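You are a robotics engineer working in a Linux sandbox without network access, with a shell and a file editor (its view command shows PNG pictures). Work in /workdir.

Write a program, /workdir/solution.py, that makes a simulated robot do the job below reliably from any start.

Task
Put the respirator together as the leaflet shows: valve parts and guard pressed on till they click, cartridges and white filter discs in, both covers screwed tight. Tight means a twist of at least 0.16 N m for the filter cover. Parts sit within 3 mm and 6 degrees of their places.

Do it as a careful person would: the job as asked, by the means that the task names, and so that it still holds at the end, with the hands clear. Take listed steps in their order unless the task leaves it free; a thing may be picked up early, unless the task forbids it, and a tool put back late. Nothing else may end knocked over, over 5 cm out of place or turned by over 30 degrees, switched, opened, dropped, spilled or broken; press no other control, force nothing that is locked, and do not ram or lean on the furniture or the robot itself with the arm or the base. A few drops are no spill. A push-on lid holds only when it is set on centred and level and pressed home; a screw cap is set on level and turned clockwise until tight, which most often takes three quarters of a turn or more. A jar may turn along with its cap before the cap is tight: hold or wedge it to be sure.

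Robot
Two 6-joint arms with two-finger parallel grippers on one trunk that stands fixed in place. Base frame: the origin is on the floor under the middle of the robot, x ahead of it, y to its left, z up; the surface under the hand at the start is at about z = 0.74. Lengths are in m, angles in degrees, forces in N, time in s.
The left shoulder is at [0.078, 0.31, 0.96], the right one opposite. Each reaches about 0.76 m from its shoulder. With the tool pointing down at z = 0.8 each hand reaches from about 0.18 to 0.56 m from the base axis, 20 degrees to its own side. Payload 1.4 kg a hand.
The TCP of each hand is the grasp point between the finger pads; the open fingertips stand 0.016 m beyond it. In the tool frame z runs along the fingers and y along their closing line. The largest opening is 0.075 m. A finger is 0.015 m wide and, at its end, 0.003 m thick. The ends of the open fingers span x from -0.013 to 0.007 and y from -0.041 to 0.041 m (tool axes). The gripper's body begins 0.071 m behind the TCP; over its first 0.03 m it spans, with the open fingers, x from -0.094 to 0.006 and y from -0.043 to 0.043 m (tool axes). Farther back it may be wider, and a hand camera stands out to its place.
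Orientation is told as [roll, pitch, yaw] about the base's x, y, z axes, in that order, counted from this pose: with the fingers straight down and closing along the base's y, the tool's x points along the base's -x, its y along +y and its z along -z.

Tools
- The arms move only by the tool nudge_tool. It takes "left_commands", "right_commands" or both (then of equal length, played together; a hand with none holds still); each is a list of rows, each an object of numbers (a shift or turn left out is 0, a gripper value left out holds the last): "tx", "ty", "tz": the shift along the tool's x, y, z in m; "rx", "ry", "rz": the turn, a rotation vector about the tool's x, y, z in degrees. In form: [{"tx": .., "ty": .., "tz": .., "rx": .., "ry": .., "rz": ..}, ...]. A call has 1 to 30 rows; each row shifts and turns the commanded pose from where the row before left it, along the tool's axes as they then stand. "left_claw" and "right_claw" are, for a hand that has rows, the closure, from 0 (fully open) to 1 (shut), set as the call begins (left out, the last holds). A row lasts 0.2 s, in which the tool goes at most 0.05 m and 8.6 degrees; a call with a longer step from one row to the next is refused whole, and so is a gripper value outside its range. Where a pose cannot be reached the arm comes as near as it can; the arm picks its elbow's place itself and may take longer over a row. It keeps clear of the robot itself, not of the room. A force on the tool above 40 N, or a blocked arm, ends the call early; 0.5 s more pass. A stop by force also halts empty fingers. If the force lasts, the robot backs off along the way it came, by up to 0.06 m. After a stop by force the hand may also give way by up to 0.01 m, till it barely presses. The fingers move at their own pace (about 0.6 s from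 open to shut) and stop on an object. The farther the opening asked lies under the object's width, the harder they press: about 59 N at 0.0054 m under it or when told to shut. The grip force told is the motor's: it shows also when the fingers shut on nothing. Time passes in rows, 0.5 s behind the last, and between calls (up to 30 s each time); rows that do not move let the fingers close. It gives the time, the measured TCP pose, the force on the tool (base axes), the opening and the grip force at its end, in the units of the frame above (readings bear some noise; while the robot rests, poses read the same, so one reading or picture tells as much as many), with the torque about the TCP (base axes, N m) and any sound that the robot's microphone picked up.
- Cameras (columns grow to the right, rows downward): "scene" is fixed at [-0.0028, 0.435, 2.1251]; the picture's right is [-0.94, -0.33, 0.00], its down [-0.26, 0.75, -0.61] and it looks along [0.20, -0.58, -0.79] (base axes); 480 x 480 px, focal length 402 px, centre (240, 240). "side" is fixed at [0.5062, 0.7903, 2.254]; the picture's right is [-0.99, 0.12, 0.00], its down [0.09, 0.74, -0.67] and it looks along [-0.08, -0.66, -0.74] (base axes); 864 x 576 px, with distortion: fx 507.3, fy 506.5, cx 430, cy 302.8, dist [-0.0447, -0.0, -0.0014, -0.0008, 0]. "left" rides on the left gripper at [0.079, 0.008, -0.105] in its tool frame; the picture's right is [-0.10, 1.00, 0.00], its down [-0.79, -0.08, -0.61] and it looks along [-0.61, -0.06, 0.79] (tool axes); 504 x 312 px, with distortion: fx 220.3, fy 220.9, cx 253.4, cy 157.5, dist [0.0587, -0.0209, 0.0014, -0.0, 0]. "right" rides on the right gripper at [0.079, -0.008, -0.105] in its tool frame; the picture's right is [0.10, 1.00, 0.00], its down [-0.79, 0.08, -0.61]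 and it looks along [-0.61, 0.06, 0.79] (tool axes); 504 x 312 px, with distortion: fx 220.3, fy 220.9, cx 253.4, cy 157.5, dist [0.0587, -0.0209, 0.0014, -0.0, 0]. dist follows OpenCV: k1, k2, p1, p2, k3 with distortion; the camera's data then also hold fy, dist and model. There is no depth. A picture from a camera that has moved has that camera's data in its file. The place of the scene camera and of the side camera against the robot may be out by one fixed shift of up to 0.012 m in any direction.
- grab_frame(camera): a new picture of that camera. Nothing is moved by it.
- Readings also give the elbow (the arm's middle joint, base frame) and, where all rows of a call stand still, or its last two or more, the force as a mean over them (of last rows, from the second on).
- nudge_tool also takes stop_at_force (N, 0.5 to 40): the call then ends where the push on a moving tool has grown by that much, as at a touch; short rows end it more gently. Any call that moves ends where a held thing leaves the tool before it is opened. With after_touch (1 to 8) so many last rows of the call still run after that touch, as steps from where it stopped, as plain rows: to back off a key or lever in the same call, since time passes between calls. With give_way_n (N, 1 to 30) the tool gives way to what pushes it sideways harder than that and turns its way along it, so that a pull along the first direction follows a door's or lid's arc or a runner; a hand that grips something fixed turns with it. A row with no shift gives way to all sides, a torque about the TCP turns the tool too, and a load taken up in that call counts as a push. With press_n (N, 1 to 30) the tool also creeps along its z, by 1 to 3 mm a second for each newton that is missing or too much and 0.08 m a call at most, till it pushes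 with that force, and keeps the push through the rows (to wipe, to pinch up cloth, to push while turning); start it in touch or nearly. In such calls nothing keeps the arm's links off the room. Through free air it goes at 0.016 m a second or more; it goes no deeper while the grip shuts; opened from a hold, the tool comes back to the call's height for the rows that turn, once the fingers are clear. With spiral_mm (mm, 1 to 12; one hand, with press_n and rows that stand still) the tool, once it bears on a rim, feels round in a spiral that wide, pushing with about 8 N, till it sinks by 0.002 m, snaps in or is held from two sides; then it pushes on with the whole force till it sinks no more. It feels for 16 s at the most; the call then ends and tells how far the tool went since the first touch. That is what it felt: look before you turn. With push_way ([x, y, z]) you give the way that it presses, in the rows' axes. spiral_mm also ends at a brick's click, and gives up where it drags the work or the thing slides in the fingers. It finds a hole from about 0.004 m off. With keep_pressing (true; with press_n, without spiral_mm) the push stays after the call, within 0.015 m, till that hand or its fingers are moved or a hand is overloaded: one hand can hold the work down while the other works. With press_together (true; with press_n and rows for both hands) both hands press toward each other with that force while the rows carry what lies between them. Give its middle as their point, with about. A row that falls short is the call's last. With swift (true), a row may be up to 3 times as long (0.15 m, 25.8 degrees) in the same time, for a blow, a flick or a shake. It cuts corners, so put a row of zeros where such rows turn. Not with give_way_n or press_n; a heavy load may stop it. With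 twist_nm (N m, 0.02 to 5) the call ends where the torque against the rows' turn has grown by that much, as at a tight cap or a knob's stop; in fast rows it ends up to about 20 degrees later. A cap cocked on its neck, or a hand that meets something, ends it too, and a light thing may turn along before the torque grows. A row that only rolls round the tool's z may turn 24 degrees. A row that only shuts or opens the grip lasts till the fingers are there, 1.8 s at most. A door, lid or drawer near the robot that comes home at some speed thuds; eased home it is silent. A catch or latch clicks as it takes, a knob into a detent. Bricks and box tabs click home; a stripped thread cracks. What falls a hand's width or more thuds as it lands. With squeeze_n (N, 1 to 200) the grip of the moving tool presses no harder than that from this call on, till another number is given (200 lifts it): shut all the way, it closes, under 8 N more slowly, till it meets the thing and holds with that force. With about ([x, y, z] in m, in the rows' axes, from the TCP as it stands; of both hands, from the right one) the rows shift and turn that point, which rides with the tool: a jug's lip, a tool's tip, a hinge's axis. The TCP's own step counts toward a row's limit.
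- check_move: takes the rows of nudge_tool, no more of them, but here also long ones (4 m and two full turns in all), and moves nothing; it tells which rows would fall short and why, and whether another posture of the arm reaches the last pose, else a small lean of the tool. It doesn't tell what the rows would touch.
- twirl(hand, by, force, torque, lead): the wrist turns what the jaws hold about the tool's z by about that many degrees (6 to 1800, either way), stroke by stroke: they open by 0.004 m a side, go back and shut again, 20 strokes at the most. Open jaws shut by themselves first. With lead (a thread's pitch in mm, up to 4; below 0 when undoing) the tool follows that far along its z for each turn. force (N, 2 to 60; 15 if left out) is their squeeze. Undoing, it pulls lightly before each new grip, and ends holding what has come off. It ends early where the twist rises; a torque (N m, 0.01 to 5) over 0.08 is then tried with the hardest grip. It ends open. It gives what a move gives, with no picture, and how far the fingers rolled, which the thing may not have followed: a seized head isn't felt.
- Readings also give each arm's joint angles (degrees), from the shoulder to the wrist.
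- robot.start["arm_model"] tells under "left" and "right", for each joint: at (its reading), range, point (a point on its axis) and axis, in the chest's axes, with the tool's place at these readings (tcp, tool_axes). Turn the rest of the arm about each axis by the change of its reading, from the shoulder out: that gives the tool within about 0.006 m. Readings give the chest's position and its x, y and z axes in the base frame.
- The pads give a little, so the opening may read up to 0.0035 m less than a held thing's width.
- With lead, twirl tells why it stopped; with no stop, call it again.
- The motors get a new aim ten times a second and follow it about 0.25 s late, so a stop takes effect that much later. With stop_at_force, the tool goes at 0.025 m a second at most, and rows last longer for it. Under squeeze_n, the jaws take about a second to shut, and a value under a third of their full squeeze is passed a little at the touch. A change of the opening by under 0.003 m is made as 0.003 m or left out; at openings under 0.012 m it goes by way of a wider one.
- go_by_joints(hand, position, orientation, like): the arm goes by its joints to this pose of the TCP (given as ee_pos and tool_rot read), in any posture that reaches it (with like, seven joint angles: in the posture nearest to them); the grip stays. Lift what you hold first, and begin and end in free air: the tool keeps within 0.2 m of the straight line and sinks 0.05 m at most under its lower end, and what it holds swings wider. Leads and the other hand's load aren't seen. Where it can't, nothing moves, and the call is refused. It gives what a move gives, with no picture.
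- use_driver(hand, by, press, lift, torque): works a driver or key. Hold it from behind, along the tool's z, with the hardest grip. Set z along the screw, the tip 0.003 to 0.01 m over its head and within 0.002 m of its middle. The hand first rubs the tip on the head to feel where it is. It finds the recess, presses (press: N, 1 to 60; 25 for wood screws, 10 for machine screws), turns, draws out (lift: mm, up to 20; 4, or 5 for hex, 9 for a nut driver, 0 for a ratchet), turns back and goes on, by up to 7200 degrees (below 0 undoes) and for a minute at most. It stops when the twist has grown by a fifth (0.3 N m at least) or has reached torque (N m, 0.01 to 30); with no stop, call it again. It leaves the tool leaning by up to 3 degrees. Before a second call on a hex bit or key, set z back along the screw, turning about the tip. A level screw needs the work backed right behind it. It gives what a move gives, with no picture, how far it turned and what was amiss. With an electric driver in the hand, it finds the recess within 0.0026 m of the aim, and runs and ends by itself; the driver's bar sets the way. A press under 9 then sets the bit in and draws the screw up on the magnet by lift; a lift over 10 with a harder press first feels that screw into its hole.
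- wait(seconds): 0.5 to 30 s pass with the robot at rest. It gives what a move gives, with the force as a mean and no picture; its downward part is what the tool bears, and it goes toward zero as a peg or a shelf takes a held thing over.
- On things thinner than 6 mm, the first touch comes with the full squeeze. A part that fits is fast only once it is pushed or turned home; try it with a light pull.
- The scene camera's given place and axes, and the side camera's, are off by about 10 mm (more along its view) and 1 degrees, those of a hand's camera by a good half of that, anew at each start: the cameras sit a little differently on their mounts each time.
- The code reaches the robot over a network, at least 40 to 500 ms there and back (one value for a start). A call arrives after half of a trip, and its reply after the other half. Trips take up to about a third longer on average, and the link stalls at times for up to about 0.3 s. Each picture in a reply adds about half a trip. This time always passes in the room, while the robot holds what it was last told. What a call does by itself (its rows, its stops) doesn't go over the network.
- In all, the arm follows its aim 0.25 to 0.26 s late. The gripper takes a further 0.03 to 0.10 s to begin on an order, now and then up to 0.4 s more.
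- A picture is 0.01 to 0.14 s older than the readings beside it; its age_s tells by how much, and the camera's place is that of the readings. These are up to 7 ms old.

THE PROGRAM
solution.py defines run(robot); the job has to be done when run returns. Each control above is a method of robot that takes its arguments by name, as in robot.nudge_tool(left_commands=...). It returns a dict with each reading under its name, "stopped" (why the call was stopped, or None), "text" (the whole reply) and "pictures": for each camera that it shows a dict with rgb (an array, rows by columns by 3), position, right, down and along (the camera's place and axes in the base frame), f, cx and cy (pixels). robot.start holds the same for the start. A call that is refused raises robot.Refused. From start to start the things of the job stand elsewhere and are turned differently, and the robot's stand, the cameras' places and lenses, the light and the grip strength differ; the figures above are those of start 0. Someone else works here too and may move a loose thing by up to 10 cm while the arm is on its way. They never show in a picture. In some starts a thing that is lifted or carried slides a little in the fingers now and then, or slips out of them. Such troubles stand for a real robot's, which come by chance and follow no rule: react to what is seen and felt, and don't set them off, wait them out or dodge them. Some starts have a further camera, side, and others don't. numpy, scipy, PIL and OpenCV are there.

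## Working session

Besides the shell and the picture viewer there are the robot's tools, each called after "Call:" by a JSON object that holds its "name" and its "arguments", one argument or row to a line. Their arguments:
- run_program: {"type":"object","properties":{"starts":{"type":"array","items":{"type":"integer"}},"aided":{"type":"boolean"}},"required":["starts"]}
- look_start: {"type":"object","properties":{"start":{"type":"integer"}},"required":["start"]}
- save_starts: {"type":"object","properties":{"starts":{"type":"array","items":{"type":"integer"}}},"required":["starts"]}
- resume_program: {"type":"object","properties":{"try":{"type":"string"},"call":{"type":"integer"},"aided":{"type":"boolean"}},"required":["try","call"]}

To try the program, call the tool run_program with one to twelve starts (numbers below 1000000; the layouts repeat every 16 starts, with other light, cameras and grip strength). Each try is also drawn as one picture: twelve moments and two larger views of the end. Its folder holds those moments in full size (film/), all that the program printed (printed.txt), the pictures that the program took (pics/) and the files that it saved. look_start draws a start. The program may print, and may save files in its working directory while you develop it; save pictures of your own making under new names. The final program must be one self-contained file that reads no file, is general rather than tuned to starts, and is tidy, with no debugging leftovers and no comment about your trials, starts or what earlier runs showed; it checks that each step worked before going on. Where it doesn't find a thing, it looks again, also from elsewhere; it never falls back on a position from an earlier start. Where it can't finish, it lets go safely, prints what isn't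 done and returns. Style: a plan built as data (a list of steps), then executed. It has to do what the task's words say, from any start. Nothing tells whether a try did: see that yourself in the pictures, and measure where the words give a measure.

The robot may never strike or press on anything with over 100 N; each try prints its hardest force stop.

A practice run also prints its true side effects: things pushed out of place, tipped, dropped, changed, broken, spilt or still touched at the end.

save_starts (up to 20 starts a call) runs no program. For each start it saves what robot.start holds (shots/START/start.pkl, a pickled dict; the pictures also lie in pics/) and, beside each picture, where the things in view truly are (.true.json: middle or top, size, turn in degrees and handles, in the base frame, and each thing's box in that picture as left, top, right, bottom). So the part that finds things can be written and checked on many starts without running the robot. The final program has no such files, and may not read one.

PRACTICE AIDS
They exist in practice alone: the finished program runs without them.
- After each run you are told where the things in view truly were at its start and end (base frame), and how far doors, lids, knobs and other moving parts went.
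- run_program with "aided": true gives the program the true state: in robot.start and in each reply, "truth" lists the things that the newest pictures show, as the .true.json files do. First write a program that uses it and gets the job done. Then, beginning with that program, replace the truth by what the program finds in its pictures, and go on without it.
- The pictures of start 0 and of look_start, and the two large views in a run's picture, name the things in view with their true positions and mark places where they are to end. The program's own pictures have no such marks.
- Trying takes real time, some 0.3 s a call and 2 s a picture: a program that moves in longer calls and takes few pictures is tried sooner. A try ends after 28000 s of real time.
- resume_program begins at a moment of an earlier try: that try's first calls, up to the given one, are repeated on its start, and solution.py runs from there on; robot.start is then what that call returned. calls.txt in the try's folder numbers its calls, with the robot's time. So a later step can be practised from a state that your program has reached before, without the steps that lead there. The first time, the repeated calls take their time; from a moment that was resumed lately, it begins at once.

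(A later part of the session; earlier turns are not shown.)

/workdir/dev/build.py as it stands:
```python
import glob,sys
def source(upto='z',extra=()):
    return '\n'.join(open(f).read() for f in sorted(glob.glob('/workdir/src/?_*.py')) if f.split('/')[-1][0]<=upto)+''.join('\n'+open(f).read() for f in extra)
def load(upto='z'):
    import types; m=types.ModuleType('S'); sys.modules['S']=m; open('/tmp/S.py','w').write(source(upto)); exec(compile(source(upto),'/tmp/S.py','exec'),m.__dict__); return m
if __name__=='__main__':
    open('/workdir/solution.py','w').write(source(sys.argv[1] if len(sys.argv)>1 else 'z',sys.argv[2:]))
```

```bash
cd /workdir; sed -n 1,60p /tmp/solution_054.py; echo ...; sed -n '1960,2214p' /tmp/solution_054.py
```

```text
"""Puts the respirator together as its leaflet shows.

The hand cameras find the parts by colour and pattern and measure them by fitting
their outlines. One Kalman filter holds the parts' poses together with the errors of
the arms and cameras, so each picture also tells where the fingers truly are.
The job is the list PLAN at the end of this file; run() works through it.
"""
from collections import namedtuple
from itertools import product

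import cv2
import numpy as np
from scipy.ndimage import gaussian_filter1d
from scipy.spatial import cKDTree
from scipy.spatial.transform import Rotation

MM = 0.001
DEG = np.pi / 180
UP = np.array([0.0, 0.0, 1.0])
HANDS = ("left", "right")
SIDE = {"left": 1, "right": -1}
OTHER = {"left": "right", "right": "left"}


# ---------------------------------------------------------------- poses

def norm(v):
    return float(np.linalg.norm(v))


def skew(v):
    return np.array([[0, -v[2], v[1]], [v[2], 0, -v[0]], [-v[1], v[0], 0]])


def rot(v):
    """The rotation matrix of a rotation vector."""
    angle = norm(v)
    if angle < 1e-12:
        return np.eye(3)
    k = skew(np.asarray(v) / angle)
    return np.eye(3) + np.sin(angle) * k + (1 - np.cos(angle)) * k @ k


def rotvec(matrix):
    return Rotation.from_matrix(matrix).as_rotvec()


def turn_onto(a, b):
    """The least rotation that takes the unit vector a to the unit vector b."""
    axis = np.cross(a, b)
    return rot(axis / max(norm(axis), 1e-12) * np.arctan2(norm(axis), a @ b))


class Pose:
    """A rigid motion: a rotation R, then a shift t."""

    def __init__(self, t=(0, 0, 0), R=None):
        self.t = np.array(t, float)
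        self.R = np.eye(3) if R is None else R

...
    scene.settle()
    for cover in scene.loose("cover") if step.kind == "white" else ():
        if cover.perched:
            grip = choose_grip(scene, [cover], ())
            take(scene, grip)
            unload(scene, grip.arm, grip.arm)
    make_handy(scene, step.sites, 0.5 if any(part.kind == "white" and part.site for part in scene.parts) else 0.468)
    loose = scene.loose(step.kind)
    grip = choose_grip(scene, [part for part in loose if part.perched] or loose, free)
    take(scene, grip)
    arm, part, how = grip.arm, grip.part, grip.how
    axis = part.local.R[:, 2]
    handy = part.missed < 3 and abs(axis[1]) < 0.2 and -3 < np.arctan2(-axis[0], -axis[2]) / DEG < how.steepest + 5
    sites = [site for site in free if handy and serves(scene, arm, part.local, how, site) > 0]
    if not sites:
        places = np.array([scene.face.pose(SITES[site]) for site in free])
        return unload(scene, arm, min(scene.arms.values(), key=lambda each: each.distance(places).min()))
    site = min(sites, key=lambda site: arm.distance(scene.face.pose(SITES[site])))
    scene.park(scene.arms[OTHER[arm.hand]])
    lower_in(scene, arm, site)
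    if step.finish:
        step.finish(scene, arm, site)
    leave_on(scene, arm, site)


def leave_fork(holder):
    """Draws a hand that lies low and flat back before it rises."""
    pose = holder.tool.pose
    if pose.R[2, 2] > -0.75 and pose.t[2] < HOVER_Z - 0.03 and not holder.held:
        back = -pose.R[:, 2] * [1, 1, 0]
        holder.send([Pose(0.05 * back / norm(back) + 0.015 * UP) @ holder.command], pace=0.3, may_stop=True)


def set_fork(scene, holder, fork, cover):
    """Slides a hand's open fingers round a cover from the side, without gripping it."""
    holder.release = FULL_OPENING
    holder.travel(fork_pose(scene, *fork, 60), opening=FULL_OPENING)
    for back, pace in ((60, 0.7), (30, 0.4), (12, 0.2), (0, 0.2)):
        holder.line(fork_pose(scene, *fork, back), pace=pace)
        if back:
            watch(scene, holder, cover)
        holder.line_up(fork_pose(scene, *fork, back), TIP, 0.8 * MM, holder.tool.pose.R[:, 1:2].T)
    if norm(holder.miss(fork_pose(scene, *fork), TIP)) > 12 * MM:
        raise Trouble("the fork does not get round the cover")


def steady(holder):
    """Closes the fork lightly, so that the facepiece does not rock, and its white discs hop, when the other
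    hand lets go."""
    holder.send(still=5, opening=0, squeeze_n=2, may_stop=True)


def twist(strokes, gripped, angle, step=STROKE_STEP, **options):
    """Turns the cover in hand. Tells whether the twist ended the turn, and whether it shows otherwise:
    it makes the other hand give way, or is still read at rest."""
    arm, holder = strokes.arm, strokes.holder
    braced = holder.tool.pose
    stop = sweep(arm, arm.tool.pose, arm.tool.pose(gripped.t), angle, 4, step, may_stop=True, **options)
    shown = abs(holder.miss(braced, TIP) @ braced.R[:, 1]) > FORK_GIVE or arm.reading("torque")[2] > TIGHT_TWIST
    arm.relax()
    return "torque" in str(stop), shown


def stroke(scene, strokes, cover, other, hard, undo=False):
    """Grips a cover, turns it, lets go and rises. Tells whether the twist ended the turn, and whether the cover
    is tight: that takes a second sign, as the wrist's own friction can pass for a twist."""
    arm, holder, face = strokes.arm, strokes.holder, scene.face
    if holder.tool.opening < 62 * MM:
        raise Trouble("the fork has lost the cover")
    first, last = (strokes.last, strokes.first) if undo else (strokes.first, strokes.last)
    grip = Grip(0, arm, cover, None, TURNING, first, strokes.lean)
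    ready = grip_pose(grip, TURNING.top - TURNING.low + 9)
    back = rotvec(arm.tool.pose.R @ ready.R.T)[2]
    if abs(back) > 10 * DEG:
        turn, centre = rot(UP * back), ready(TIP)
        sweep(arm, Pose(centre + turn @ (ready.t - centre), turn @ ready.R), centre, -back, step=8 * DEG)
    arm.line(short_of(grip, 9), pace=0.4)
    watch(scene, arm, cover)
    come_round(scene, grip)
    if hard:
        arm.send(still=4, opening=0, squeeze_n=30)
        holder.send(still=3, opening=FULL_OPENING)      # a closed fork would undo the other cover
        if holder.miss(fork_pose(scene, *strokes.fork), TIP) @ holder.tool.pose.R[:, 2] > 4 * MM:
            holder.line(fork_pose(scene, *strokes.fork), pace=0.2)
    start, gripped, forked = arm.tool.pose, cover.against(arm.tool)[0], other.against(holder.tool)[0]

    def turned():
        return -rotvec(arm.tool.pose.R @ start.R.T)[2]

    stopped, shown = twist(strokes, gripped, last - first, **{} if undo else {"twist_nm": TIGHT_TWIST})
    tight = hard and stopped and shown
    if hard and stopped and not tight and first - last - turned() > 10 * DEG:
        tight = any(twist(strokes, gripped, -14 * DEG, 2 * DEG, twist_nm=PROOF_TWIST))
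    if stopped or shown:
        holder.relax()
    angle = turned()
    if abs(angle) < 15 * DEG and not stopped:
        raise Trouble("the hand does not turn")
    cover.turned, cover.tight = cover.turned + angle, False
    cover.loosen(doubt((0, 0, abs(angle) / (2 * np.pi) * PITCH / MM), 0))
    face.loosen(doubt((8, 8, 0.5), (0.5, 0.5, 6)))
    scene.belief.observe(cover, arm.tool, gripped, np.eye(6)[:2] / MM)
    scene.belief.observe(other, holder.tool, forked, np.eye(6)[1:2] / (4 * MM))
    if hard:
        steady(holder)
    arm.send(still=4, opening=FULL_OPENING)
    clear = arm.tool.pose
    for up in (8, 16, 25):
        arm.trim(clear.shifted(UP * up * MM), TIP, 2 * MM, 4 * MM, tries=2)
    return stopped, tight


def get_set(scene, covers):
    """Brings one hand over one of these covers. The other hand forks round the other cover, which keeps
    the facepiece from turning along."""
    free_hands(scene)
    scene.survey([scene.face] + scene.covers)
    plans = [(choose_strokes(scene, cover.site), cover) for cover in covers]
    if not any(plan[0] for plan in plans):
        make_handy(scene, CUPS, 0.44)
        raise Trouble("the facepiece had to be moved for the hands to get at the cover")
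    strokes, cover = min((plan for plan in plans if plan[0]), key=lambda plan: plan[0].score)
    other = next(each for each in scene.covers if each is not cover)
    scene.park(strokes.holder)
    strokes.arm.release = FULL_OPENING
    strokes.arm.travel(at_site(scene, cover.site, TURNING_Z, strokes.first, strokes.lean), opening=FULL_OPENING)
    watch(scene, strokes.arm, cover, other)
    set_fork(scene, strokes.holder, strokes.fork, other)
    steady(strokes.holder)
    return strokes, cover, other


def stand_down(scene, strokes):
    strokes.arm.rise()
    strokes.holder.send(still=4, opening=FULL_OPENING)
    scene.level(scene.face, BOARD_Z)
    leave_fork(strokes.holder)
    scene.park(strokes.holder)


def unscrew(scene, strokes, cover, other):
    """Turns a cover back until it lies loose."""
    hard = cover.turned > 90 * DEG
    while cover.turned > -45 * DEG:
        stroke(scene, strokes, cover, other, hard, undo=True)
        hard = False
    stand_down(scene, strokes)
    cover.hand_to(None)
    cover.loosen(doubt(1.5, 2))
    cover.site = None


def take_off(scene, cover):
    unscrew(scene, *get_set(scene, [cover]))


def tighten(scene, step):
    """Screws a cover on, stroke by stroke, until the twist is there and it sits low."""
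    strokes, cover, other = get_set(scene, [cover for cover in scene.covers if not cover.tight])
    hard = stopped = tight = False
    while not (hard and stopped) and cover.turned < THREAD + 400 * DEG:
        hard = stopped or cover.turned + strokes.first - strokes.last > THREAD - 20 * DEG
        stopped, tight = stroke(scene, strokes, cover, other, hard)
    watch(scene, strokes.arm, cover)
    cover.turned = min(cover.turned, THREAD)
    if (tight or not stopped) and place_on(scene, cover, cover.site)[1] > TIGHT_HEIGHT + 3.5:
        unscrew(scene, strokes, cover, other)
        raise Trouble("the cover was not straight on its thread")
    if not tight:
        raise Trouble("the cover is not surely tight")
    cover.restart(Pose(SITES[cover.site] + UP * TIGHT_HEIGHT * MM), doubt((0.2, 0.2, 0.7), 0.2), scene.face)
    cover.turned, cover.tight = THREAD, True
    stand_down(scene, strokes)


def recover(scene):
    """Brings both hands into free air, holding only what they still have."""
    scene.face.loosen(3 * SLIDE)
    scene.call("wait", seconds=3)     # fingers that have lost their part are slow to shut
    for arm in sorted(scene.arms.values(), key=lambda arm: arm.tool.pose.R[2, 2]):
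        if has_lost(arm):
            arm.held.hand_to(None)
            arm.held.seen, arm.held = 0, None
        if not arm.held and arm.tool.pose.t[2] < HOVER_Z - 0.012:
            arm.send(still=5, opening=arm.release, may_stop=True)
        leave_fork(arm)
        arm.rise()


# ---------------------------------------------------------------- the job

def find(scene, step):
    scene.board, scene.ground = find_furniture(scene.survey([scene.face], least=2 * len(LOOKOUTS)))
    scene.survey(scene.parts)


def done(scene, step):
    if step.skill is find:
        return scene.board is not None
    if step.skill is check_whites:
        return scene.checked >= step.count
    fitted = [part for part in scene.parts if part.kind == step.kind and part.site]
    return sum(part.tight or step.skill is fit for part in fitted) >= step.count


Step = namedtuple("Step", "text skill kind sites count finish", defaults=(None,) * 4)
PLAN = [
    Step("find the facepiece and the parts", find),
    Step("press the valve seat into the small port", fit, "seat", PORT, 1, press_home),
    Step("press the orange disc onto the seat's pin", fit, "orange", PORT, 1, press_home),
    Step("press the guard on", fit, "guard", PORT, 1, press_home),
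    Step("press a blue disc onto the pin in one cup", fit, "blue", CUPS, 1, press_home),
    Step("press a blue disc onto the pin in the other cup", fit, "blue", CUPS, 2, press_home),
    Step("put one cartridge in", fit, "cartridge", CUPS, 1),
    Step("put the other cartridge in", fit, "cartridge", CUPS, 2),
    Step("lay a white disc on one cartridge", fit, "white", CUPS, 1),
    Step("lay a white disc on the other cartridge", fit, "white", CUPS, 2),
    Step("set one cover on", fit, "cover", CUPS, 1, catch_thread),
    Step("set the other cover on", fit, "cover", CUPS, 2, catch_thread),
    Step("see that the white discs lie centred under the covers", check_whites, count=0),
    Step("screw one cover tight", tighten, "cover", CUPS, 1),
    Step("see that the white discs have stayed centred", check_whites, count=1),
    Step("screw the other cover tight", tighten, "cover", CUPS, 2),
    Step("see that the white discs are still centred", check_whites, count=2),
]
TRIES = 12


def attempt(scene, text, skill, *arguments):
    try:
        skill(scene, *arguments)
    except (Trouble, scene.robot.Refused, np.linalg.LinAlgError) as trouble:
        print(f"At {scene.reply['time']:.0f} s, {text}: {trouble}")
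        return False
    return True


def run(robot):
    scene, tries = Scene(robot), dict.fromkeys(PLAN, 0)
    while True:
        step = next((step for step in PLAN if not done(scene, step)), None)
        if step is None or tries[step] == TRIES:
            break
        tries[step] += 1
        if not attempt(scene, step.text, step.skill, step):
            any(attempt(scene, "get clear", recover) for _ in range(3))
    for arm in scene.arms.values():
        for _ in range(3):
            if arm.held:
                attempt(scene, "put down what is in hand", unload, arm, arm)
        attempt(scene, "draw back", Scene.park, arm)
    left = [step.text for step in PLAN if not done(scene, step)]
    if scene.pops:
        left.append("keep the valve parts clicked in (one was heard to pop)")
    print("Not done: " + "; ".join(left) if left else "The respirator is put together.")
```

Call:
{"name": "run_program", "arguments": {
  "starts": [96,97,106,107,112,113,122,123,102,121,131,142],
  "aided": false
}}

```text
start 96: the program ran to its end; ended at 2524 s after 2231 calls; force stops 0; side effects: none; picture: runs/056_start96/film.png
truly, at the start (base frame, m): respirator facepiece middle [0.518, -0.086, 0.787], turned -74.0 degrees; filter cartridge middle [0.483, 0.104, 0.761], turned 92.0 degrees; white filter disc middle [0.404, 0.205, 0.758], turned -86.0 degrees; filter cartridge middle [0.478, -0.238, 0.761], turned 108.0 degrees; white filter disc middle [0.439, -0.324, 0.758], turned -86.0 degrees; valve seat middle [0.37, -0.017, 0.76], turned -7.0 degrees; orange valve disc middle [0.396, -0.067, 0.754], turned 139.0 degrees; valve guard middle [0.37, -0.134, 0.765], turned -101.0 degrees; blue valve disc middle [0.551, 0.184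, 0.754], turned 152.0 degrees; filter cover middle [0.531, 0.277, 0.765], turned 25.0 degrees; blue valve disc middle [0.34, -0.271, 0.754], turned 131.0 degrees; filter cover middle [0.595, -0.289, 0.765], turned -137.0 degrees; respirator board middle [0.471, -0.056, 0.748], turned -86.0 degrees
truly, at the end (base frame, m): respirator facepiece middle [0.387, -0.071, 0.787], turned -104.0 degrees; filter cartridge middle [0.408, -0.027, 0.827], turned 41.0 degrees; white filter disc middle [0.41, -0.027, 0.843], turned -145.0 degrees; filter cartridge middle [0.384, -0.12, 0.827], turned 101.0 degrees; white filter disc middle [0.387, -0.121, 0.843], turned -83.0 degrees; valve seat middle [0.337, -0.059, 0.811], turned -53.0 degrees; orange valve disc middle [0.337, -0.059, 0.821], turned 127.0 degrees; valve guard middle [0.337, -0.059, 0.815], turned -132.0 degrees; blue valve disc middle [0.408, -0.027, 0.808], turned 89.0 degrees; filter cover middle [0.408, -0.027, 0.834], turned -46.0 degrees; blue valve disc middle [0.385, -0.12, 0.808], turned 120.0 degrees; filter cover middle [0.385, -0.12, 0.834], turned -140.0 degrees
At 196 s, press the orange disc onto the seat's pin: the orange valve disc has moved
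At 682 s, press a blue disc onto the pin in one cup: the blue valve disc does not go into its place
At 950 s, press a blue disc onto the pin in one cup: the blue valve disc does not go into its place
At 1406 s, lay a white disc on one cartridge: the white filter disc lies 1.7 mm off the middle
The respirator is put together.

start 97: the program ran to its end; ended at 2183 s after 1690 calls; force stops 0; side effects: none; picture: runs/056_start97/film.png
truly, at the start (base frame, m): respirator facepiece middle [0.472, -0.148, 0.787], turned -88.0 degrees; filter cartridge middle [0.262, -0.056, 0.759], turned 175.0 degrees; white filter disc middle [0.364, 0.114, 0.758], turned -88.0 degrees; filter cartridge middle [0.265, -0.252, 0.759], turned 141.0 degrees; white filter disc middle [0.383, -0.416, 0.758], turned -88.0 degrees; valve seat middle [0.337, -0.051, 0.76], turned -16.0 degrees; orange valve disc middle [0.323, -0.153, 0.754], turned -88.0 degrees; valve guard middle [0.346, -0.217, 0.765], turned 89.0 degrees; blue valve disc middle [0.574, -0.023, 0.752], turned 136.0 degrees; filter cover middle [0.5, 0.193, 0.763], turned 21.0 degrees; blue valve disc middle [0.277, -0.356, 0.753], turned -142.0 degrees; filter cover middle [0.592, -0.428, 0.763], turned -96.0 degrees; respirator board middle [0.423, -0.15, 0.748], turned -88.0 degrees; respirator leaflet middle [0.707, -0.15, 0.873], turned -90.0 degrees
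truly, at the end (base frame, m): respirator facepiece middle [0.408, -0.007, 0.787], turned -106.0 degrees; filter cartridge middle [0.431, 0.037, 0.827], turned -146.0 degrees; white filter disc middle [0.432, 0.035, 0.843], turned -113.0 degrees; filter cartridge middle [0.404, -0.056, 0.827], turned 71.0 degrees; white filter disc middle [0.405, -0.056, 0.843], turned -55.0 degrees; valve seat middle [0.358, 0.007, 0.811], turned -53.0 degrees; valve guard middle [0.358, 0.007, 0.815], turned 77.0 degrees; filter cover middle [0.431, 0.036, 0.834], turned -21.0 degrees; blue valve disc middle [0.404, -0.056, 0.808], turned 141.0 degrees; filter cover middle [0.404, -0.056, 0.834], turned -79.0 degrees; respirator board middle [0.423, -0.149, 0.748], turned -88.0 degrees
The respirator is put together.

start 106: the program ran to its end; ended at 2361 s after 1800 calls; force stops 0; side effects: none; picture: runs/056_start106/film.png
truly, at the start (base frame, m): respirator facepiece middle [0.539, -0.024, 0.787], turned 73.0 degrees; filter cartridge middle [0.635, 0.17, 0.761], turned 109.0 degrees; white filter disc middle [0.444, 0.217, 0.758], turned -88.0 degrees; filter cartridge middle [0.39, -0.19, 0.761], turned 178.0 degrees; white filter disc middle [0.464, -0.313, 0.758], turned -88.0 degrees; valve seat middle [0.406, 0.025, 0.761], turned -88.0 degrees; orange valve disc middle [0.404, -0.05, 0.754], turned -88.0 degrees; valve guard middle [0.412, -0.125, 0.765], turned -88.0 degrees; blue valve disc middle [0.357, 0.106, 0.754], turned -141.0 degrees; filter cover middle [0.578, 0.296, 0.763], turned 49.0 degrees; blue valve disc middle [0.663, -0.335, 0.754], turned 144.0 degrees; filter cover middle [0.551, -0.223, 0.765], turned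 -108.0 degrees; respirator board middle [0.504, -0.046, 0.748], turned -88.0 degrees
truly, at the end (base frame, m): respirator facepiece middle [0.415, -0.052, 0.787], turned -94.0 degrees; filter cartridge middle [0.429, -0.005, 0.827], turned 54.0 degrees; white filter disc middle [0.428, -0.004, 0.843], turned -142.0 degrees; filter cartridge middle [0.422, -0.101, 0.827], turned 163.0 degrees; white filter disc middle [0.421, -0.1, 0.843], turned -79.0 degrees; valve seat middle [0.363, -0.049, 0.811], turned 171.0 degrees; orange valve disc middle [0.363, -0.049, 0.821], turned -172.0 degrees; valve guard middle [0.363, -0.049, 0.815], turned -172.0 degrees; blue valve disc middle [0.422, -0.101, 0.808], turned 168.0 degrees; filter cover middle [0.428, -0.005, 0.834], turned -40.0 degrees; blue valve disc middle [0.428, -0.005, 0.808], turned 163.0 degrees; filter cover middle [0.422, -0.101, 0.834], turned -114.0 degrees
At 1375 s, set the other cover on: the filter cover has moved
At 2162 s, screw the other cover tight: the cover is not surely tight
The respirator is put together.

start 107: the program ran to its end; ended at 2394 s after 1557 calls; force stops 0; side effects: none; picture: runs/056_start107/film.png
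truly, at the start (base frame, m): respirator facepiece middle [0.456, -0.101, 0.787], turned -94.0 degrees; filter cartridge middle [0.557, 0.041, 0.761], turned 20.0 degrees; white filter disc middle [0.377, 0.171, 0.758], turned -94.0 degrees; filter cartridge middle [0.44, -0.279, 0.761], turned -80.0 degrees; white filter disc middle [0.338, -0.357, 0.758], turned -94.0 degrees; valve seat middle [0.318, -0.015, 0.761], turned -94.0 degrees; orange valve disc middle [0.325, -0.09, 0.754], turned -115.0 degrees; valve guard middle [0.309, -0.145, 0.765], turned -174.0 degrees; blue valve disc middle [0.403, 0.033, 0.754], turned 115.0 degrees; filter cover middle [0.488, 0.237, 0.763], turned 120.0 degrees; blue valve disc middle [0.335, -0.293, 0.754], turned -118.0 degrees; filter cover middle [0.457, -0.371, 0.765], turned -94.0 degrees; respirator board middle [0.407, -0.097, 0.748], turned -94.0 degrees; respirator leaflet middle [0.71, -0.114, 0.873], turned -90.0 degrees
truly, at the end (base frame, m): respirator facepiece middle [0.368, -0.088, 0.787], turned -104.0 degrees; filter cartridge middle [0.389, -0.044, 0.827], turned -21.0 degrees; white filter disc middle [0.39, -0.044, 0.843], turned -141.0 degrees; filter cartridge middle [0.367, -0.138, 0.827], turned -77.0 degrees; white filter disc middle [0.368, -0.137, 0.843], turned -77.0 degrees; valve seat middle [0.318, -0.076, 0.811], turned -121.0 degrees; valve guard middle [0.318, -0.076, 0.815], turned 175.0 degrees; blue valve disc middle [0.389, -0.044, 0.808], turned 98.0 degrees; filter cover middle [0.389, -0.044, 0.834], turned 61.0 degrees; blue valve disc middle [0.367, -0.137, 0.808], turned -114.0 degrees; filter cover middle [0.367, -0.137, 0.834], turned -78.0 degrees; respirator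 board middle [0.407, -0.097, 0.748], turned -94.0 degrees
At 1183 s, lay a white disc on the other cartridge: the white filter disc lies 1.7 mm off the middle
The respirator is put together.

start 112: the program ran to its end; ended at 1997 s after 1477 calls; force stops 0; side effects: none; picture: runs/056_start112/film.png
truly, at the start (base frame, m): respirator facepiece middle [0.518, -0.086, 0.787], turned -74.0 degrees; filter cartridge middle [0.483, 0.104, 0.761], turned 92.0 degrees; white filter disc middle [0.404, 0.205, 0.758], turned -86.0 degrees; filter cartridge middle [0.478, -0.238, 0.761], turned 108.0 degrees; white filter disc middle [0.439, -0.324, 0.758], turned -86.0 degrees; valve seat middle [0.37, -0.017, 0.76], turned -7.0 degrees; orange valve disc middle [0.396, -0.067, 0.754], turned 139.0 degrees; valve guard middle [0.37, -0.134, 0.765], turned -101.0 degrees; blue valve disc middle [0.551, 0.184, 0.754], turned 152.0 degrees; filter cover middle [0.531, 0.277, 0.765], turned 25.0 degrees; blue valve disc middle [0.34, -0.271, 0.754], turned 131.0 degrees; filter cover middle [0.595, -0.289, 0.765], turned -137.0 degrees; respirator board middle [0.471, -0.056, 0.748], turned -86.0 degrees
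truly, at the end (base frame, m): respirator facepiece middle [0.384, -0.067, 0.787], turned -92.0 degrees; filter cartridge middle [0.396, -0.019, 0.827], turned 53.0 degrees; white filter disc middle [0.397, -0.019, 0.843], turned -134.0 degrees; filter cartridge middle [0.393, -0.116, 0.827], turned 110.0 degrees; white filter disc middle [0.394, -0.115, 0.843], turned -73.0 degrees; valve seat middle [0.333, -0.066, 0.811], turned -41.0 degrees; valve guard middle [0.333, -0.066, 0.815], turned -121.0 degrees; blue valve disc middle [0.396, -0.02, 0.808], turned 101.0 degrees; filter cover middle [0.396, -0.02, 0.834], turned -35.0 degrees; blue valve disc middle [0.393, -0.116, 0.808], turned 133.0 degrees; filter cover middle [0.393, -0.116, 0.834], turned -129.0 degrees
The respirator is put together.

start 113: the program ran to its end; ended at 2378 s after 1752 calls; force stops 0; side effects: none; picture: runs/056_start113/film.png
truly, at the start (base frame, m): respirator facepiece middle [0.472, -0.148, 0.787], turned -88.0 degrees; filter cartridge middle [0.262, -0.056, 0.759], turned 175.0 degrees; white filter disc middle [0.364, 0.114, 0.758], turned -88.0 degrees; filter cartridge middle [0.265, -0.252, 0.759], turned 141.0 degrees; white filter disc middle [0.383, -0.416, 0.758], turned -88.0 degrees; valve seat middle [0.337, -0.051, 0.76], turned -16.0 degrees; orange valve disc middle [0.323, -0.153, 0.754], turned -88.0 degrees; valve guard middle [0.346, -0.217, 0.765], turned 89.0 degrees; blue valve disc middle [0.574, -0.023, 0.752], turned 136.0 degrees; filter cover middle [0.5, 0.193, 0.763], turned 21.0 degrees; blue valve disc middle [0.277, -0.356, 0.753], turned -142.0 degrees; filter cover middle [0.592, -0.428, 0.763],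 turned -96.0 degrees; respirator board middle [0.423, -0.15, 0.748], turned -88.0 degrees; respirator leaflet middle [0.707, -0.15, 0.873], turned -90.0 degrees
truly, at the end (base frame, m): respirator facepiece middle [0.405, -0.007, 0.787], turned -109.0 degrees; filter cartridge middle [0.43, 0.035, 0.827], turned -148.0 degrees; white filter disc middle [0.43, 0.034, 0.843], turned -116.0 degrees; filter cartridge middle [0.398, -0.055, 0.827], turned 70.0 degrees; white filter disc middle [0.399, -0.055, 0.843], turned -56.0 degrees; valve seat middle [0.356, 0.01, 0.811], turned -55.0 degrees; orange valve disc middle [0.356, 0.01, 0.821], turned -115.0 degrees; valve guard middle [0.356, 0.01, 0.815], turned 74.0 degrees; blue valve disc middle [0.43, 0.035, 0.808], turned 85.0 degrees; filter cover middle [0.43, 0.035, 0.834], turned -24.0 degrees; blue valve disc middle [0.399, -0.056, 0.808], turned -45.0 degrees; filter cover middle [0.399, -0.056, 0.834], turned -82.0 degrees; respirator board middle [0.423, -0.149, 0.748], turned -88.0 degrees
The respirator is put together.

start 122: the program ran to its end; ended at 2364 s after 1989 calls; force stops 0; side effects: none; picture: runs/056_start122/film.png
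truly, at the start (base frame, m): respirator facepiece middle [0.539, -0.024, 0.787], turned 73.0 degrees; filter cartridge middle [0.635, 0.17, 0.761], turned 109.0 degrees; white filter disc middle [0.444, 0.217, 0.758], turned -88.0 degrees; filter cartridge middle [0.39, -0.19, 0.761], turned 178.0 degrees; white filter disc middle [0.464, -0.313, 0.758], turned -88.0 degrees; valve seat middle [0.406, 0.025, 0.761], turned -88.0 degrees; orange valve disc middle [0.404, -0.05, 0.754], turned -88.0 degrees; valve guard middle [0.412, -0.125, 0.765], turned -88.0 degrees; blue valve disc middle [0.357, 0.106, 0.754], turned -141.0 degrees; filter cover middle [0.578, 0.296, 0.763], turned 49.0 degrees; blue valve disc middle [0.663, -0.335, 0.754], turned 144.0 degrees; filter cover middle [0.551, -0.223, 0.765], turned -108.0 degrees; respirator board middle [0.504, -0.046, 0.748], turned -88.0 degrees
truly, at the end (base frame, m): respirator facepiece middle [0.417, -0.063, 0.787], turned 75.0 degrees; filter cartridge middle [0.418, -0.014, 0.827], turned 51.0 degrees; white filter disc middle [0.419, -0.015, 0.843], turned -145.0 degrees; filter cartridge middle [0.394, -0.106, 0.827], turned 131.0 degrees; white filter disc middle [0.394, -0.106, 0.843], turned -83.0 degrees; valve seat middle [0.467, -0.076, 0.811], turned -19.0 degrees; orange valve disc middle [0.467, -0.076, 0.821], turned 56.0 degrees; valve guard middle [0.467, -0.076, 0.815], turned 0.0 degrees; blue valve disc middle [0.395, -0.107, 0.808], turned 168.0 degrees; filter cover middle [0.419, -0.014, 0.834], turned -18.0 degrees; blue valve disc middle [0.419, -0.014, 0.808], turned 165.0 degrees; filter cover middle [0.395, -0.107, 0.834], turned -115.0 degrees
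At 242 s, press the orange disc onto the seat's pin: the orange valve disc has moved
At 880 s, press a blue disc onto the pin in the other cup: the blue valve disc does not go into its place
The respirator is put together.

start 123: the program ran to its end; ended at 2544 s after 1960 calls; force stops 0; side effects: none; picture: runs/056_start123/film.png
truly, at the start (base frame, m): respirator facepiece middle [0.456, -0.101, 0.787], turned -94.0 degrees; filter cartridge middle [0.557, 0.041, 0.761], turned 20.0 degrees; white filter disc middle [0.377, 0.171, 0.758], turned -94.0 degrees; filter cartridge middle [0.44, -0.279, 0.761], turned -80.0 degrees; white filter disc middle [0.338, -0.357, 0.758], turned -94.0 degrees; valve seat middle [0.318, -0.015, 0.761], turned -94.0 degrees; orange valve disc middle [0.325, -0.09, 0.754], turned -115.0 degrees; valve guard middle [0.309, -0.145, 0.765], turned -174.0 degrees; blue valve disc middle [0.403, 0.033, 0.754], turned 115.0 degrees; filter cover middle [0.488, 0.237, 0.763], turned 120.0 degrees; blue valve disc middle [0.335, -0.293, 0.754], turned -118.0 degrees; filter cover middle [0.457, -0.371, 0.765], turned -94.0 degrees; respirator board middle [0.407, -0.097, 0.748], turned -94.0 degrees
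truly, at the end (base frame, m): respirator facepiece middle [0.369, -0.089, 0.787], turned -103.0 degrees; filter cartridge middle [0.39, -0.045, 0.827], turned -27.0 degrees; white filter disc middle [0.391, -0.044, 0.843], turned -148.0 degrees; filter cartridge middle [0.369, -0.139, 0.827], turned -81.0 degrees; white filter disc middle [0.37, -0.139, 0.843], turned -75.0 degrees; valve seat middle [0.319, -0.078, 0.811], turned -121.0 degrees; valve guard middle [0.319, -0.078, 0.815], turned 176.0 degrees; blue valve disc middle [0.39, -0.045, 0.808], turned 90.0 degrees; filter cover middle [0.39, -0.045, 0.834], turned 54.0 degrees; blue valve disc middle [0.369, -0.138, 0.808], turned -121.0 degrees; filter cover middle [0.369, -0.139, 0.834], turned -85.0 degrees; respirator board middle [0.407, -0.097, 0.748], turned -94.0 degrees
At 786 s, press a blue disc onto the pin in the other cup: the blue valve disc does not go into its place
At 1344 s, lay a white disc on the other cartridge: the white filter disc lies 1.5 mm off the middle
At 1442 s, lay a white disc on the other cartridge: the white filter disc lies 2.0 mm off the middle
The respirator is put together.

start 102: the program ran to its end; ended at 2056 s after 1638 calls; force stops 0; side effects: none; picture: runs/056_start102/film.png
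truly, at the start (base frame, m): respirator facepiece middle [0.471, 0.035, 0.787], turned -177.0 degrees; filter cartridge middle [0.296, 0.385, 0.759], turned 176.0 degrees; white filter disc middle [0.368, 0.311, 0.758], turned -91.0 degrees; filter cartridge middle [0.49, -0.09, 0.761], turned -90.0 degrees; white filter disc middle [0.362, -0.219, 0.758], turned -91.0 degrees; valve seat middle [0.309, 0.068, 0.759], turned 170.0 degrees; orange valve disc middle [0.381, 0.144, 0.754], turned 175.0 degrees; valve guard middle [0.319, -0.028, 0.765], turned -91.0 degrees; blue valve disc middle [0.268, 0.221, 0.754], turned 87.0 degrees; filter cover middle [0.503, 0.345, 0.765], turned -19.0 degrees; blue valve disc middle [0.509, 0.154, 0.754], turned 132.0 degrees; filter cover middle [0.521, -0.218, 0.765], turned 83.0 degrees; respirator board middle [0.415, 0.046, 0.748], turned -91.0 degrees; respirator leaflet middle [0.7, 0.045, 0.873], turned -92.0 degrees
truly, at the end (base frame, m): respirator facepiece middle [0.38, 0.018, 0.787], turned -124.0 degrees; filter cartridge middle [0.415, 0.053, 0.827], turned 101.0 degrees; white filter disc middle [0.416, 0.052, 0.843], turned -148.0 degrees; filter cartridge middle [0.362, -0.028, 0.827], turned -95.0 degrees; white filter disc middle [0.363, -0.027, 0.843], turned -81.0 degrees; valve seat middle [0.337, 0.046, 0.811], turned -122.0 degrees; orange valve disc middle [0.337, 0.046, 0.821], turned -135.0 degrees; valve guard middle [0.337, 0.046, 0.815], turned -14.0 degrees; filter cover middle [0.415, 0.052, 0.834], turned -79.0 degrees; blue valve disc middle [0.415, 0.052, 0.808], turned 97.0 degrees; filter cover middle [0.362, -0.028, 0.834], turned 93.0 degrees
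At 1037 s, lay a white disc on the other cartridge: the white filter disc lies 1.6 mm off the middle
The respirator is put together.

start 121: the program ran to its end; ended at 2249 s after 1576 calls; force stops 0; side effects: none; picture: runs/056_start121/film.png
truly, at the start (base frame, m): respirator facepiece middle [0.431, -0.092, 0.787], turned -89.0 degrees; filter cartridge middle [0.504, 0.068, 0.761], turned 151.0 degrees; white filter disc middle [0.328, 0.171, 0.758], turned -89.0 degrees; filter cartridge middle [0.244, -0.281, 0.761], turned 140.0 degrees; white filter disc middle [0.338, -0.359, 0.758], turned -89.0 degrees; valve seat middle [0.299, -0.048, 0.759], turned 4.0 degrees; orange valve disc middle [0.283, -0.095, 0.754], turned -89.0 degrees; valve guard middle [0.289, -0.169, 0.765], turned -89.0 degrees; blue valve disc middle [0.391, 0.027, 0.754], turned 73.0 degrees; filter cover middle [0.316, 0.31, 0.757], turned -143.0 degrees; blue valve disc middle [0.195, -0.2, 0.746], turned 128.0 degrees; filter cover middle [0.293, -0.473, 0.757], turned 118.0 degrees; respirator board middle [0.383, -0.093, 0.748], turned -89.0 degrees; respirator leaflet middle [0.657, -0.117, 0.873], turned -89.0 degrees
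truly, at the end (base frame, m): respirator facepiece middle [0.374, -0.081, 0.787], turned -98.0 degrees; filter cartridge middle [0.392, -0.034, 0.827], turned 101.0 degrees; white filter disc middle [0.392, -0.035, 0.843], turned -128.0 degrees; filter cartridge middle [0.378, -0.129, 0.827], turned 173.0 degrees; white filter disc middle [0.379, -0.128, 0.843], turned -70.0 degrees; valve seat middle [0.323, -0.073, 0.811], turned -20.0 degrees; orange valve disc middle [0.323, -0.073, 0.821], turned -122.0 degrees; valve guard middle [0.323, -0.073, 0.815], turned -116.0 degrees; blue valve disc middle [0.378, -0.13, 0.808], turned -23.0 degrees; filter cover middle [0.391, -0.035, 0.834], turned 146.0 degrees; filter cover middle [0.378, -0.13, 0.834], turned 161.0 degrees; respirator board middle [0.383, -0.093, 0.748], turned -89.0 degrees
At 720 s, put one cartridge in: the right arm stopped: right hand out of reach, approached as far as the arm can
At 1019 s, lay a white disc on one cartridge: the white filter disc lies 1.7 mm off the middle
The respirator is put together.

start 131: the program ran to its end; ended at 1999 s after 1535 calls; force stops 0; side effects: none; picture: runs/056_start131/film.png
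truly, at the start (base frame, m): respirator facepiece middle [0.469, 0.009, 0.787], turned -88.0 degrees; filter cartridge middle [0.579, 0.31, 0.758], turned 158.0 degrees; white filter disc middle [0.363, 0.271, 0.758], turned -88.0 degrees; filter cartridge middle [0.556, -0.144, 0.761], turned 72.0 degrees; white filter disc middle [0.378, -0.259, 0.758], turned -88.0 degrees; valve seat middle [0.341, 0.052, 0.759], turned -92.0 degrees; orange valve disc middle [0.32, 0.004, 0.754], turned -88.0 degrees; valve guard middle [0.358, -0.068, 0.765], turned 113.0 degrees; blue valve disc middle [0.278, 0.198, 0.754], turned -135.0 degrees; filter cover middle [0.341, 0.361, 0.761], turned -94.0 degrees; blue valve disc middle [0.509, -0.261, 0.754], turned -31.0 degrees; filter cover middle [0.258, -0.084, 0.762], turned 79.0 degrees; respirator board middle [0.42, 0.007, 0.748], turned -88.0 degrees; respirator leaflet middle [0.707, 0.0, 0.873], turned -90.0 degrees
truly, at the end (base frame, m): respirator facepiece middle [0.393, -0.005, 0.787], turned -114.0 degrees; filter cartridge middle [0.421, 0.035, 0.827], turned 95.0 degrees; white filter disc middle [0.423, 0.036, 0.843], turned -145.0 degrees; filter cartridge middle [0.381, -0.053, 0.827], turned 66.0 degrees; white filter disc middle [0.383, -0.053, 0.843], turned -86.0 degrees; valve seat middle [0.345, 0.017, 0.811], turned -116.0 degrees; orange valve disc middle [0.345, 0.017, 0.821], turned -105.0 degrees; valve guard middle [0.345, 0.017, 0.815], turned 100.0 degrees; blue valve disc middle [0.382, -0.053, 0.808], turned 170.0 degrees; filter cover middle [0.422, 0.035, 0.834], turned -168.0 degrees; filter cover middle [0.382, -0.053, 0.834], turned 12.0 degrees
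The respirator is put together.

start 142: the program ran to its end; ended at 2535 s after 1700 calls; force stops 0; side effects: none; picture: runs/056_start142/film.png
truly, at the start (base frame, m): respirator facepiece middle [0.481, -0.027, 0.787], turned -171.0 degrees; filter cartridge middle [0.266, 0.094, 0.758], turned 89.0 degrees; white filter disc middle [0.389, 0.224, 0.758], turned -93.0 degrees; filter cartridge middle [0.507, -0.193, 0.761], turned -98.0 degrees; white filter disc middle [0.362, -0.306, 0.758], turned -93.0 degrees; valve seat middle [0.334, 0.036, 0.761], turned -93.0 degrees; orange valve disc middle [0.326, -0.038, 0.754], turned -93.0 degrees; valve guard middle [0.311, -0.126, 0.765], turned 162.0 degrees; blue valve disc middle [0.377, -0.221, 0.754], turned 71.0 degrees; filter cover middle [0.48, 0.217, 0.765], turned -58.0 degrees; blue valve disc middle [0.549, -0.282, 0.754], turned 82.0 degrees; filter cover middle [0.301, -0.21, 0.765], turned -111.0 degrees; respirator board middle [0.426, -0.044, 0.748], turned -93.0 degrees; respirator leaflet middle [0.712, -0.12, 0.873], turned -91.0 degrees
truly, at the end (base frame, m): respirator facepiece middle [0.375, -0.071, 0.787], turned 78.0 degrees; filter cartridge middle [0.375, -0.022, 0.827], turned 32.0 degrees; white filter disc middle [0.373, -0.022, 0.843], turned -157.0 degrees; filter cartridge middle [0.355, -0.116, 0.827], turned -109.0 degrees; white filter disc middle [0.356, -0.114, 0.843], turned -92.0 degrees; valve seat middle [0.425, -0.082, 0.811], turned 166.0 degrees; orange valve disc middle [0.425, -0.082, 0.821], turned -166.0 degrees; valve guard middle [0.425, -0.082, 0.815], turned 77.0 degrees; blue valve disc middle [0.355, -0.116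, 0.808], turned 60.0 degrees; filter cover middle [0.375, -0.022, 0.834], turned -124.0 degrees; blue valve disc middle [0.375, -0.022, 0.808], turned 92.0 degrees; filter cover middle [0.355, -0.116, 0.834], turned -101.0 degrees
At 1256 s, lay a white disc on the other cartridge: the white filter disc lies 1.8 mm off the middle
At 1363 s, lay a white disc on the other cartridge: the white filter disc lies 1.8 mm off the middle
The respirator is put together.
```

```bash
cd /workdir; cat dev/res.py | head -60; ls runs/056_start97 runs/056_start97/film
```

```text
"""res.py run call [extra.py] : builds solution.py so that it resumes this run at this call"""
import sys,os,pickle,base64,zlib; sys.path.insert(0,'/workdir/dev'); os.environ['FIRMW']='1'
RUN,n=sys.argv[1],int(sys.argv[2]); cache=f'/tmp/state_{RUN}_{n}.pkl'
if os.path.exists(f'/workdir/runs/{RUN}/states.pkl'): st=pickle.load(open(f'/workdir/runs/{RUN}/states.pkl','rb'))[n]
elif os.path.exists(cache): st=pickle.load(open(cache,'rb'))
else:
    from replay import *
    sc=replay(RUN,n)
    for p in sc.parts: p.firm=bool(p.site)
    src=open('/workdir/dev/jq.py').read(); exec(src[src.index('def track'):src.index('if __name__')])
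    for h,a in sc.arms.items(): a.command=[c for k,_,c,_,_ in track(RUN,h) if k<=n][-1]; a.command_known=True
    st=dump_state(sc); pickle.dump(st,open(cache,'wb')); print([(p.kind,p.site,p.seen) for p in sc.parts])
import build
open('/workdir/solution.py','w').write(build.source('z',['/workdir/dev/hooks.py']+sys.argv[3:])+'\nRESUME=%r\n'%base64.b85encode(zlib.compress(pickle.dumps(st))))
runs/056_start97:
calls.txt
film
film.png
pics
printed.txt
solution.py

runs/056_start97/film:
00_0s.png
01_47s.png
02_128s.png
03_198s.png
04_308s.png
05_578s.png
06_717s.png
07_985s.png
08_1218s.png
09_1498s.png
10_2053s.png
11_2183s.png
```

View /workdir/runs/056_start97/film.png

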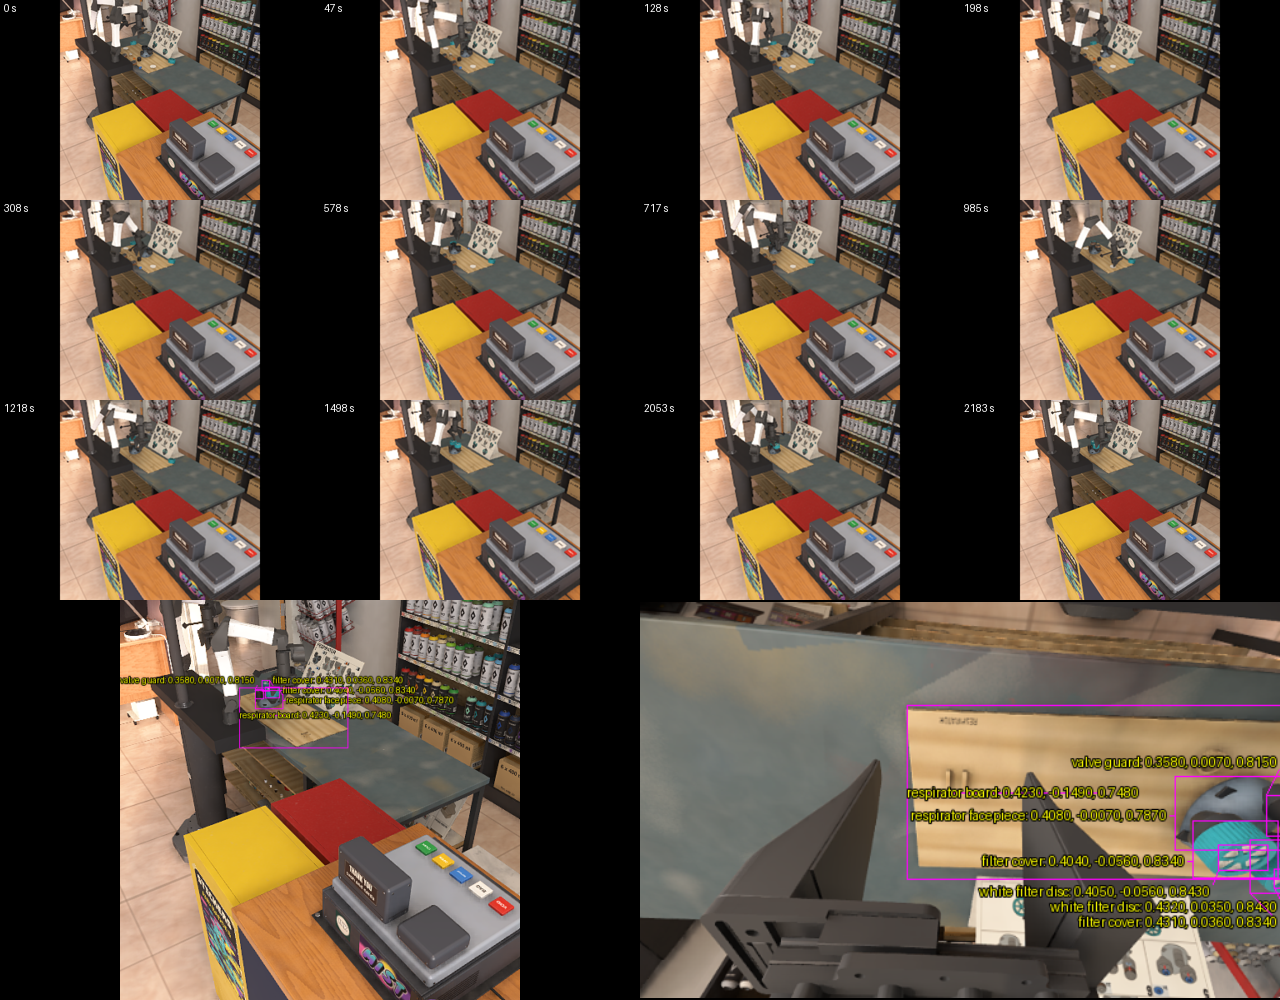

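```bash
cd /workdir; cat dev/off.py | head -90; ls runs/056_start97/pics | head -8; ls runs/056_start97/pics | wc -l; sed -n '1,6p;200,204p' runs/056_start97/calls.txt | cut -c1-260
```

```text
"""Offline access to the pictures of an unhooked run."""
import sys,glob,json,re; sys.path.insert(0,'/workdir/dev')
import build; S=build.load('z'); from S import *
def pictures(run):
    calls=[l.split() for l in open(f'/workdir/runs/{run}/calls.txt')]
    grabs=[(int(c[0]),float(c[1])) for c in calls if c[3]=='grab_frame']
    fs=[f for f in sorted(glob.glob(f'/workdir/runs/{run}/pics/*.json'),key=lambda f:int(f.split('/')[-1].split('_')[0])) if not f.split('/')[-1].startswith('000')]
    out=[]
    for f,(n,t) in zip(fs,grabs):
        d=json.load(open(f)); hand=f.split('_')[-1][:-5]
        cam=Pose(d['position'],Rotation.from_matrix(np.array([d['right'],d['down'],d['along']]).T).as_matrix())
        out.append(dict(n=n,t=t,hand=hand,tool=cam@camera_mount(hand).inv(),data=d,png=f[:-4]+'png',k=int(f.split('/')[-1].split('_')[0])))
    assert len(fs)==len(grabs),(len(fs),len(grabs))
    return out
def montage(ps,name='/tmp/a.jpg',cols=4,sc=0.75):
    ims=[]
    for p in ps:
        im=cv2.resize(cv2.imread(p['png'])[::-1,::-1],None,fx=sc,fy=sc); cv2.putText(im,'%d #%d %s'%(p['k'],p['n'],p['hand'][0]),(4,16),0,0.55,(0,0,255),2); ims.append(im)
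    ims+=[ims[0]*0]*(-len(ims)%cols); cv2.imwrite(name,np.vstack([np.hstack(ims[i:i+cols]) for i in range(0,len(ims),cols)]))
if __name__=='__main__':
    P=pictures(sys.argv[1])
    if len(sys.argv)>2: montage([P[int(k)-1] for k in sys.argv[2].split(',')],cols=int(sys.argv[3]) if len(sys.argv)>3 else 4,sc=float(sys.argv[4]) if len(sys.argv)>4 else 0.75)
    else:
        last=None; line=[]
        for i,p in enumerate(P):
            t=p['tool'].t; lean=np.degrees(np.arccos(-p['tool'].R[2,2])); key=(p['hand'],t)
            low=t[2]<0.875
            if low and (last is None or last[0]!=p['hand'] or norm((last[1]-t)[:2])>0.03):
                line.append('%d#%d%s(%d,%d,%d)%d'%(p['k'],p['n'],p['hand'][0],*(t*1000),lean)); last=key
        print(' '.join(line))
def reply_for(tools,openings):
    r={'stopped':None}
    for h,p in tools.items():
        r[h+'_ee_pos']=p.t; r[h+'_tool_rot']=Rotation.from_matrix(p.R@POINTING_DOWN).as_euler('xyz',degrees=True); r[h+'_gripper_width']=openings[h]
    return r
class Fake:
    def __init__(s): s.start=s.cur=reply_for({h:lookout(h,*PARK) for h in HANDS},dict.fromkeys(HANDS,0.075))
    def wait(s,seconds): return s.cur
    def grab_frame(s,camera): return {'pictures':{camera:{**s.p['data'],'rgb':cv2.imread(s.p['png'])[...,::-1]}}}
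    def at(s,p,opening):
        s.p=p; s.cur=reply_for({p['hand']:p['tool'],OTHER[p['hand']]:lookout(OTHER[p['hand']],*PARK)},{p['hand']:opening,OTHER[p['hand']]:0.075})
def dark_gap(p):
    im=cv2.imread(p['png']).mean(2); return 0.0 if im[250:290,245:275].mean()<im[250:290,60:100].mean()*0.0+ (np.percentile(im[280:305,150:350],50)*1.5) else 0.075
000_left.json
000_left.png
000_right.json
000_right.png
000_scene.json
000_scene.png
000_side.json
000_side.png
698
1 0.8 s go_by_joints
2 4.5 s nudge_tool
3 5.4 s go_by_joints
4 9.5 s nudge_tool
5 10.6 s wait
6 10.8 s grab_frame
200 253.5 s go_by_joints
201 254.7 s wait
202 254.8 s grab_frame
203 255.9 s go_by_joints
204 256.7 s go_by_joints
```

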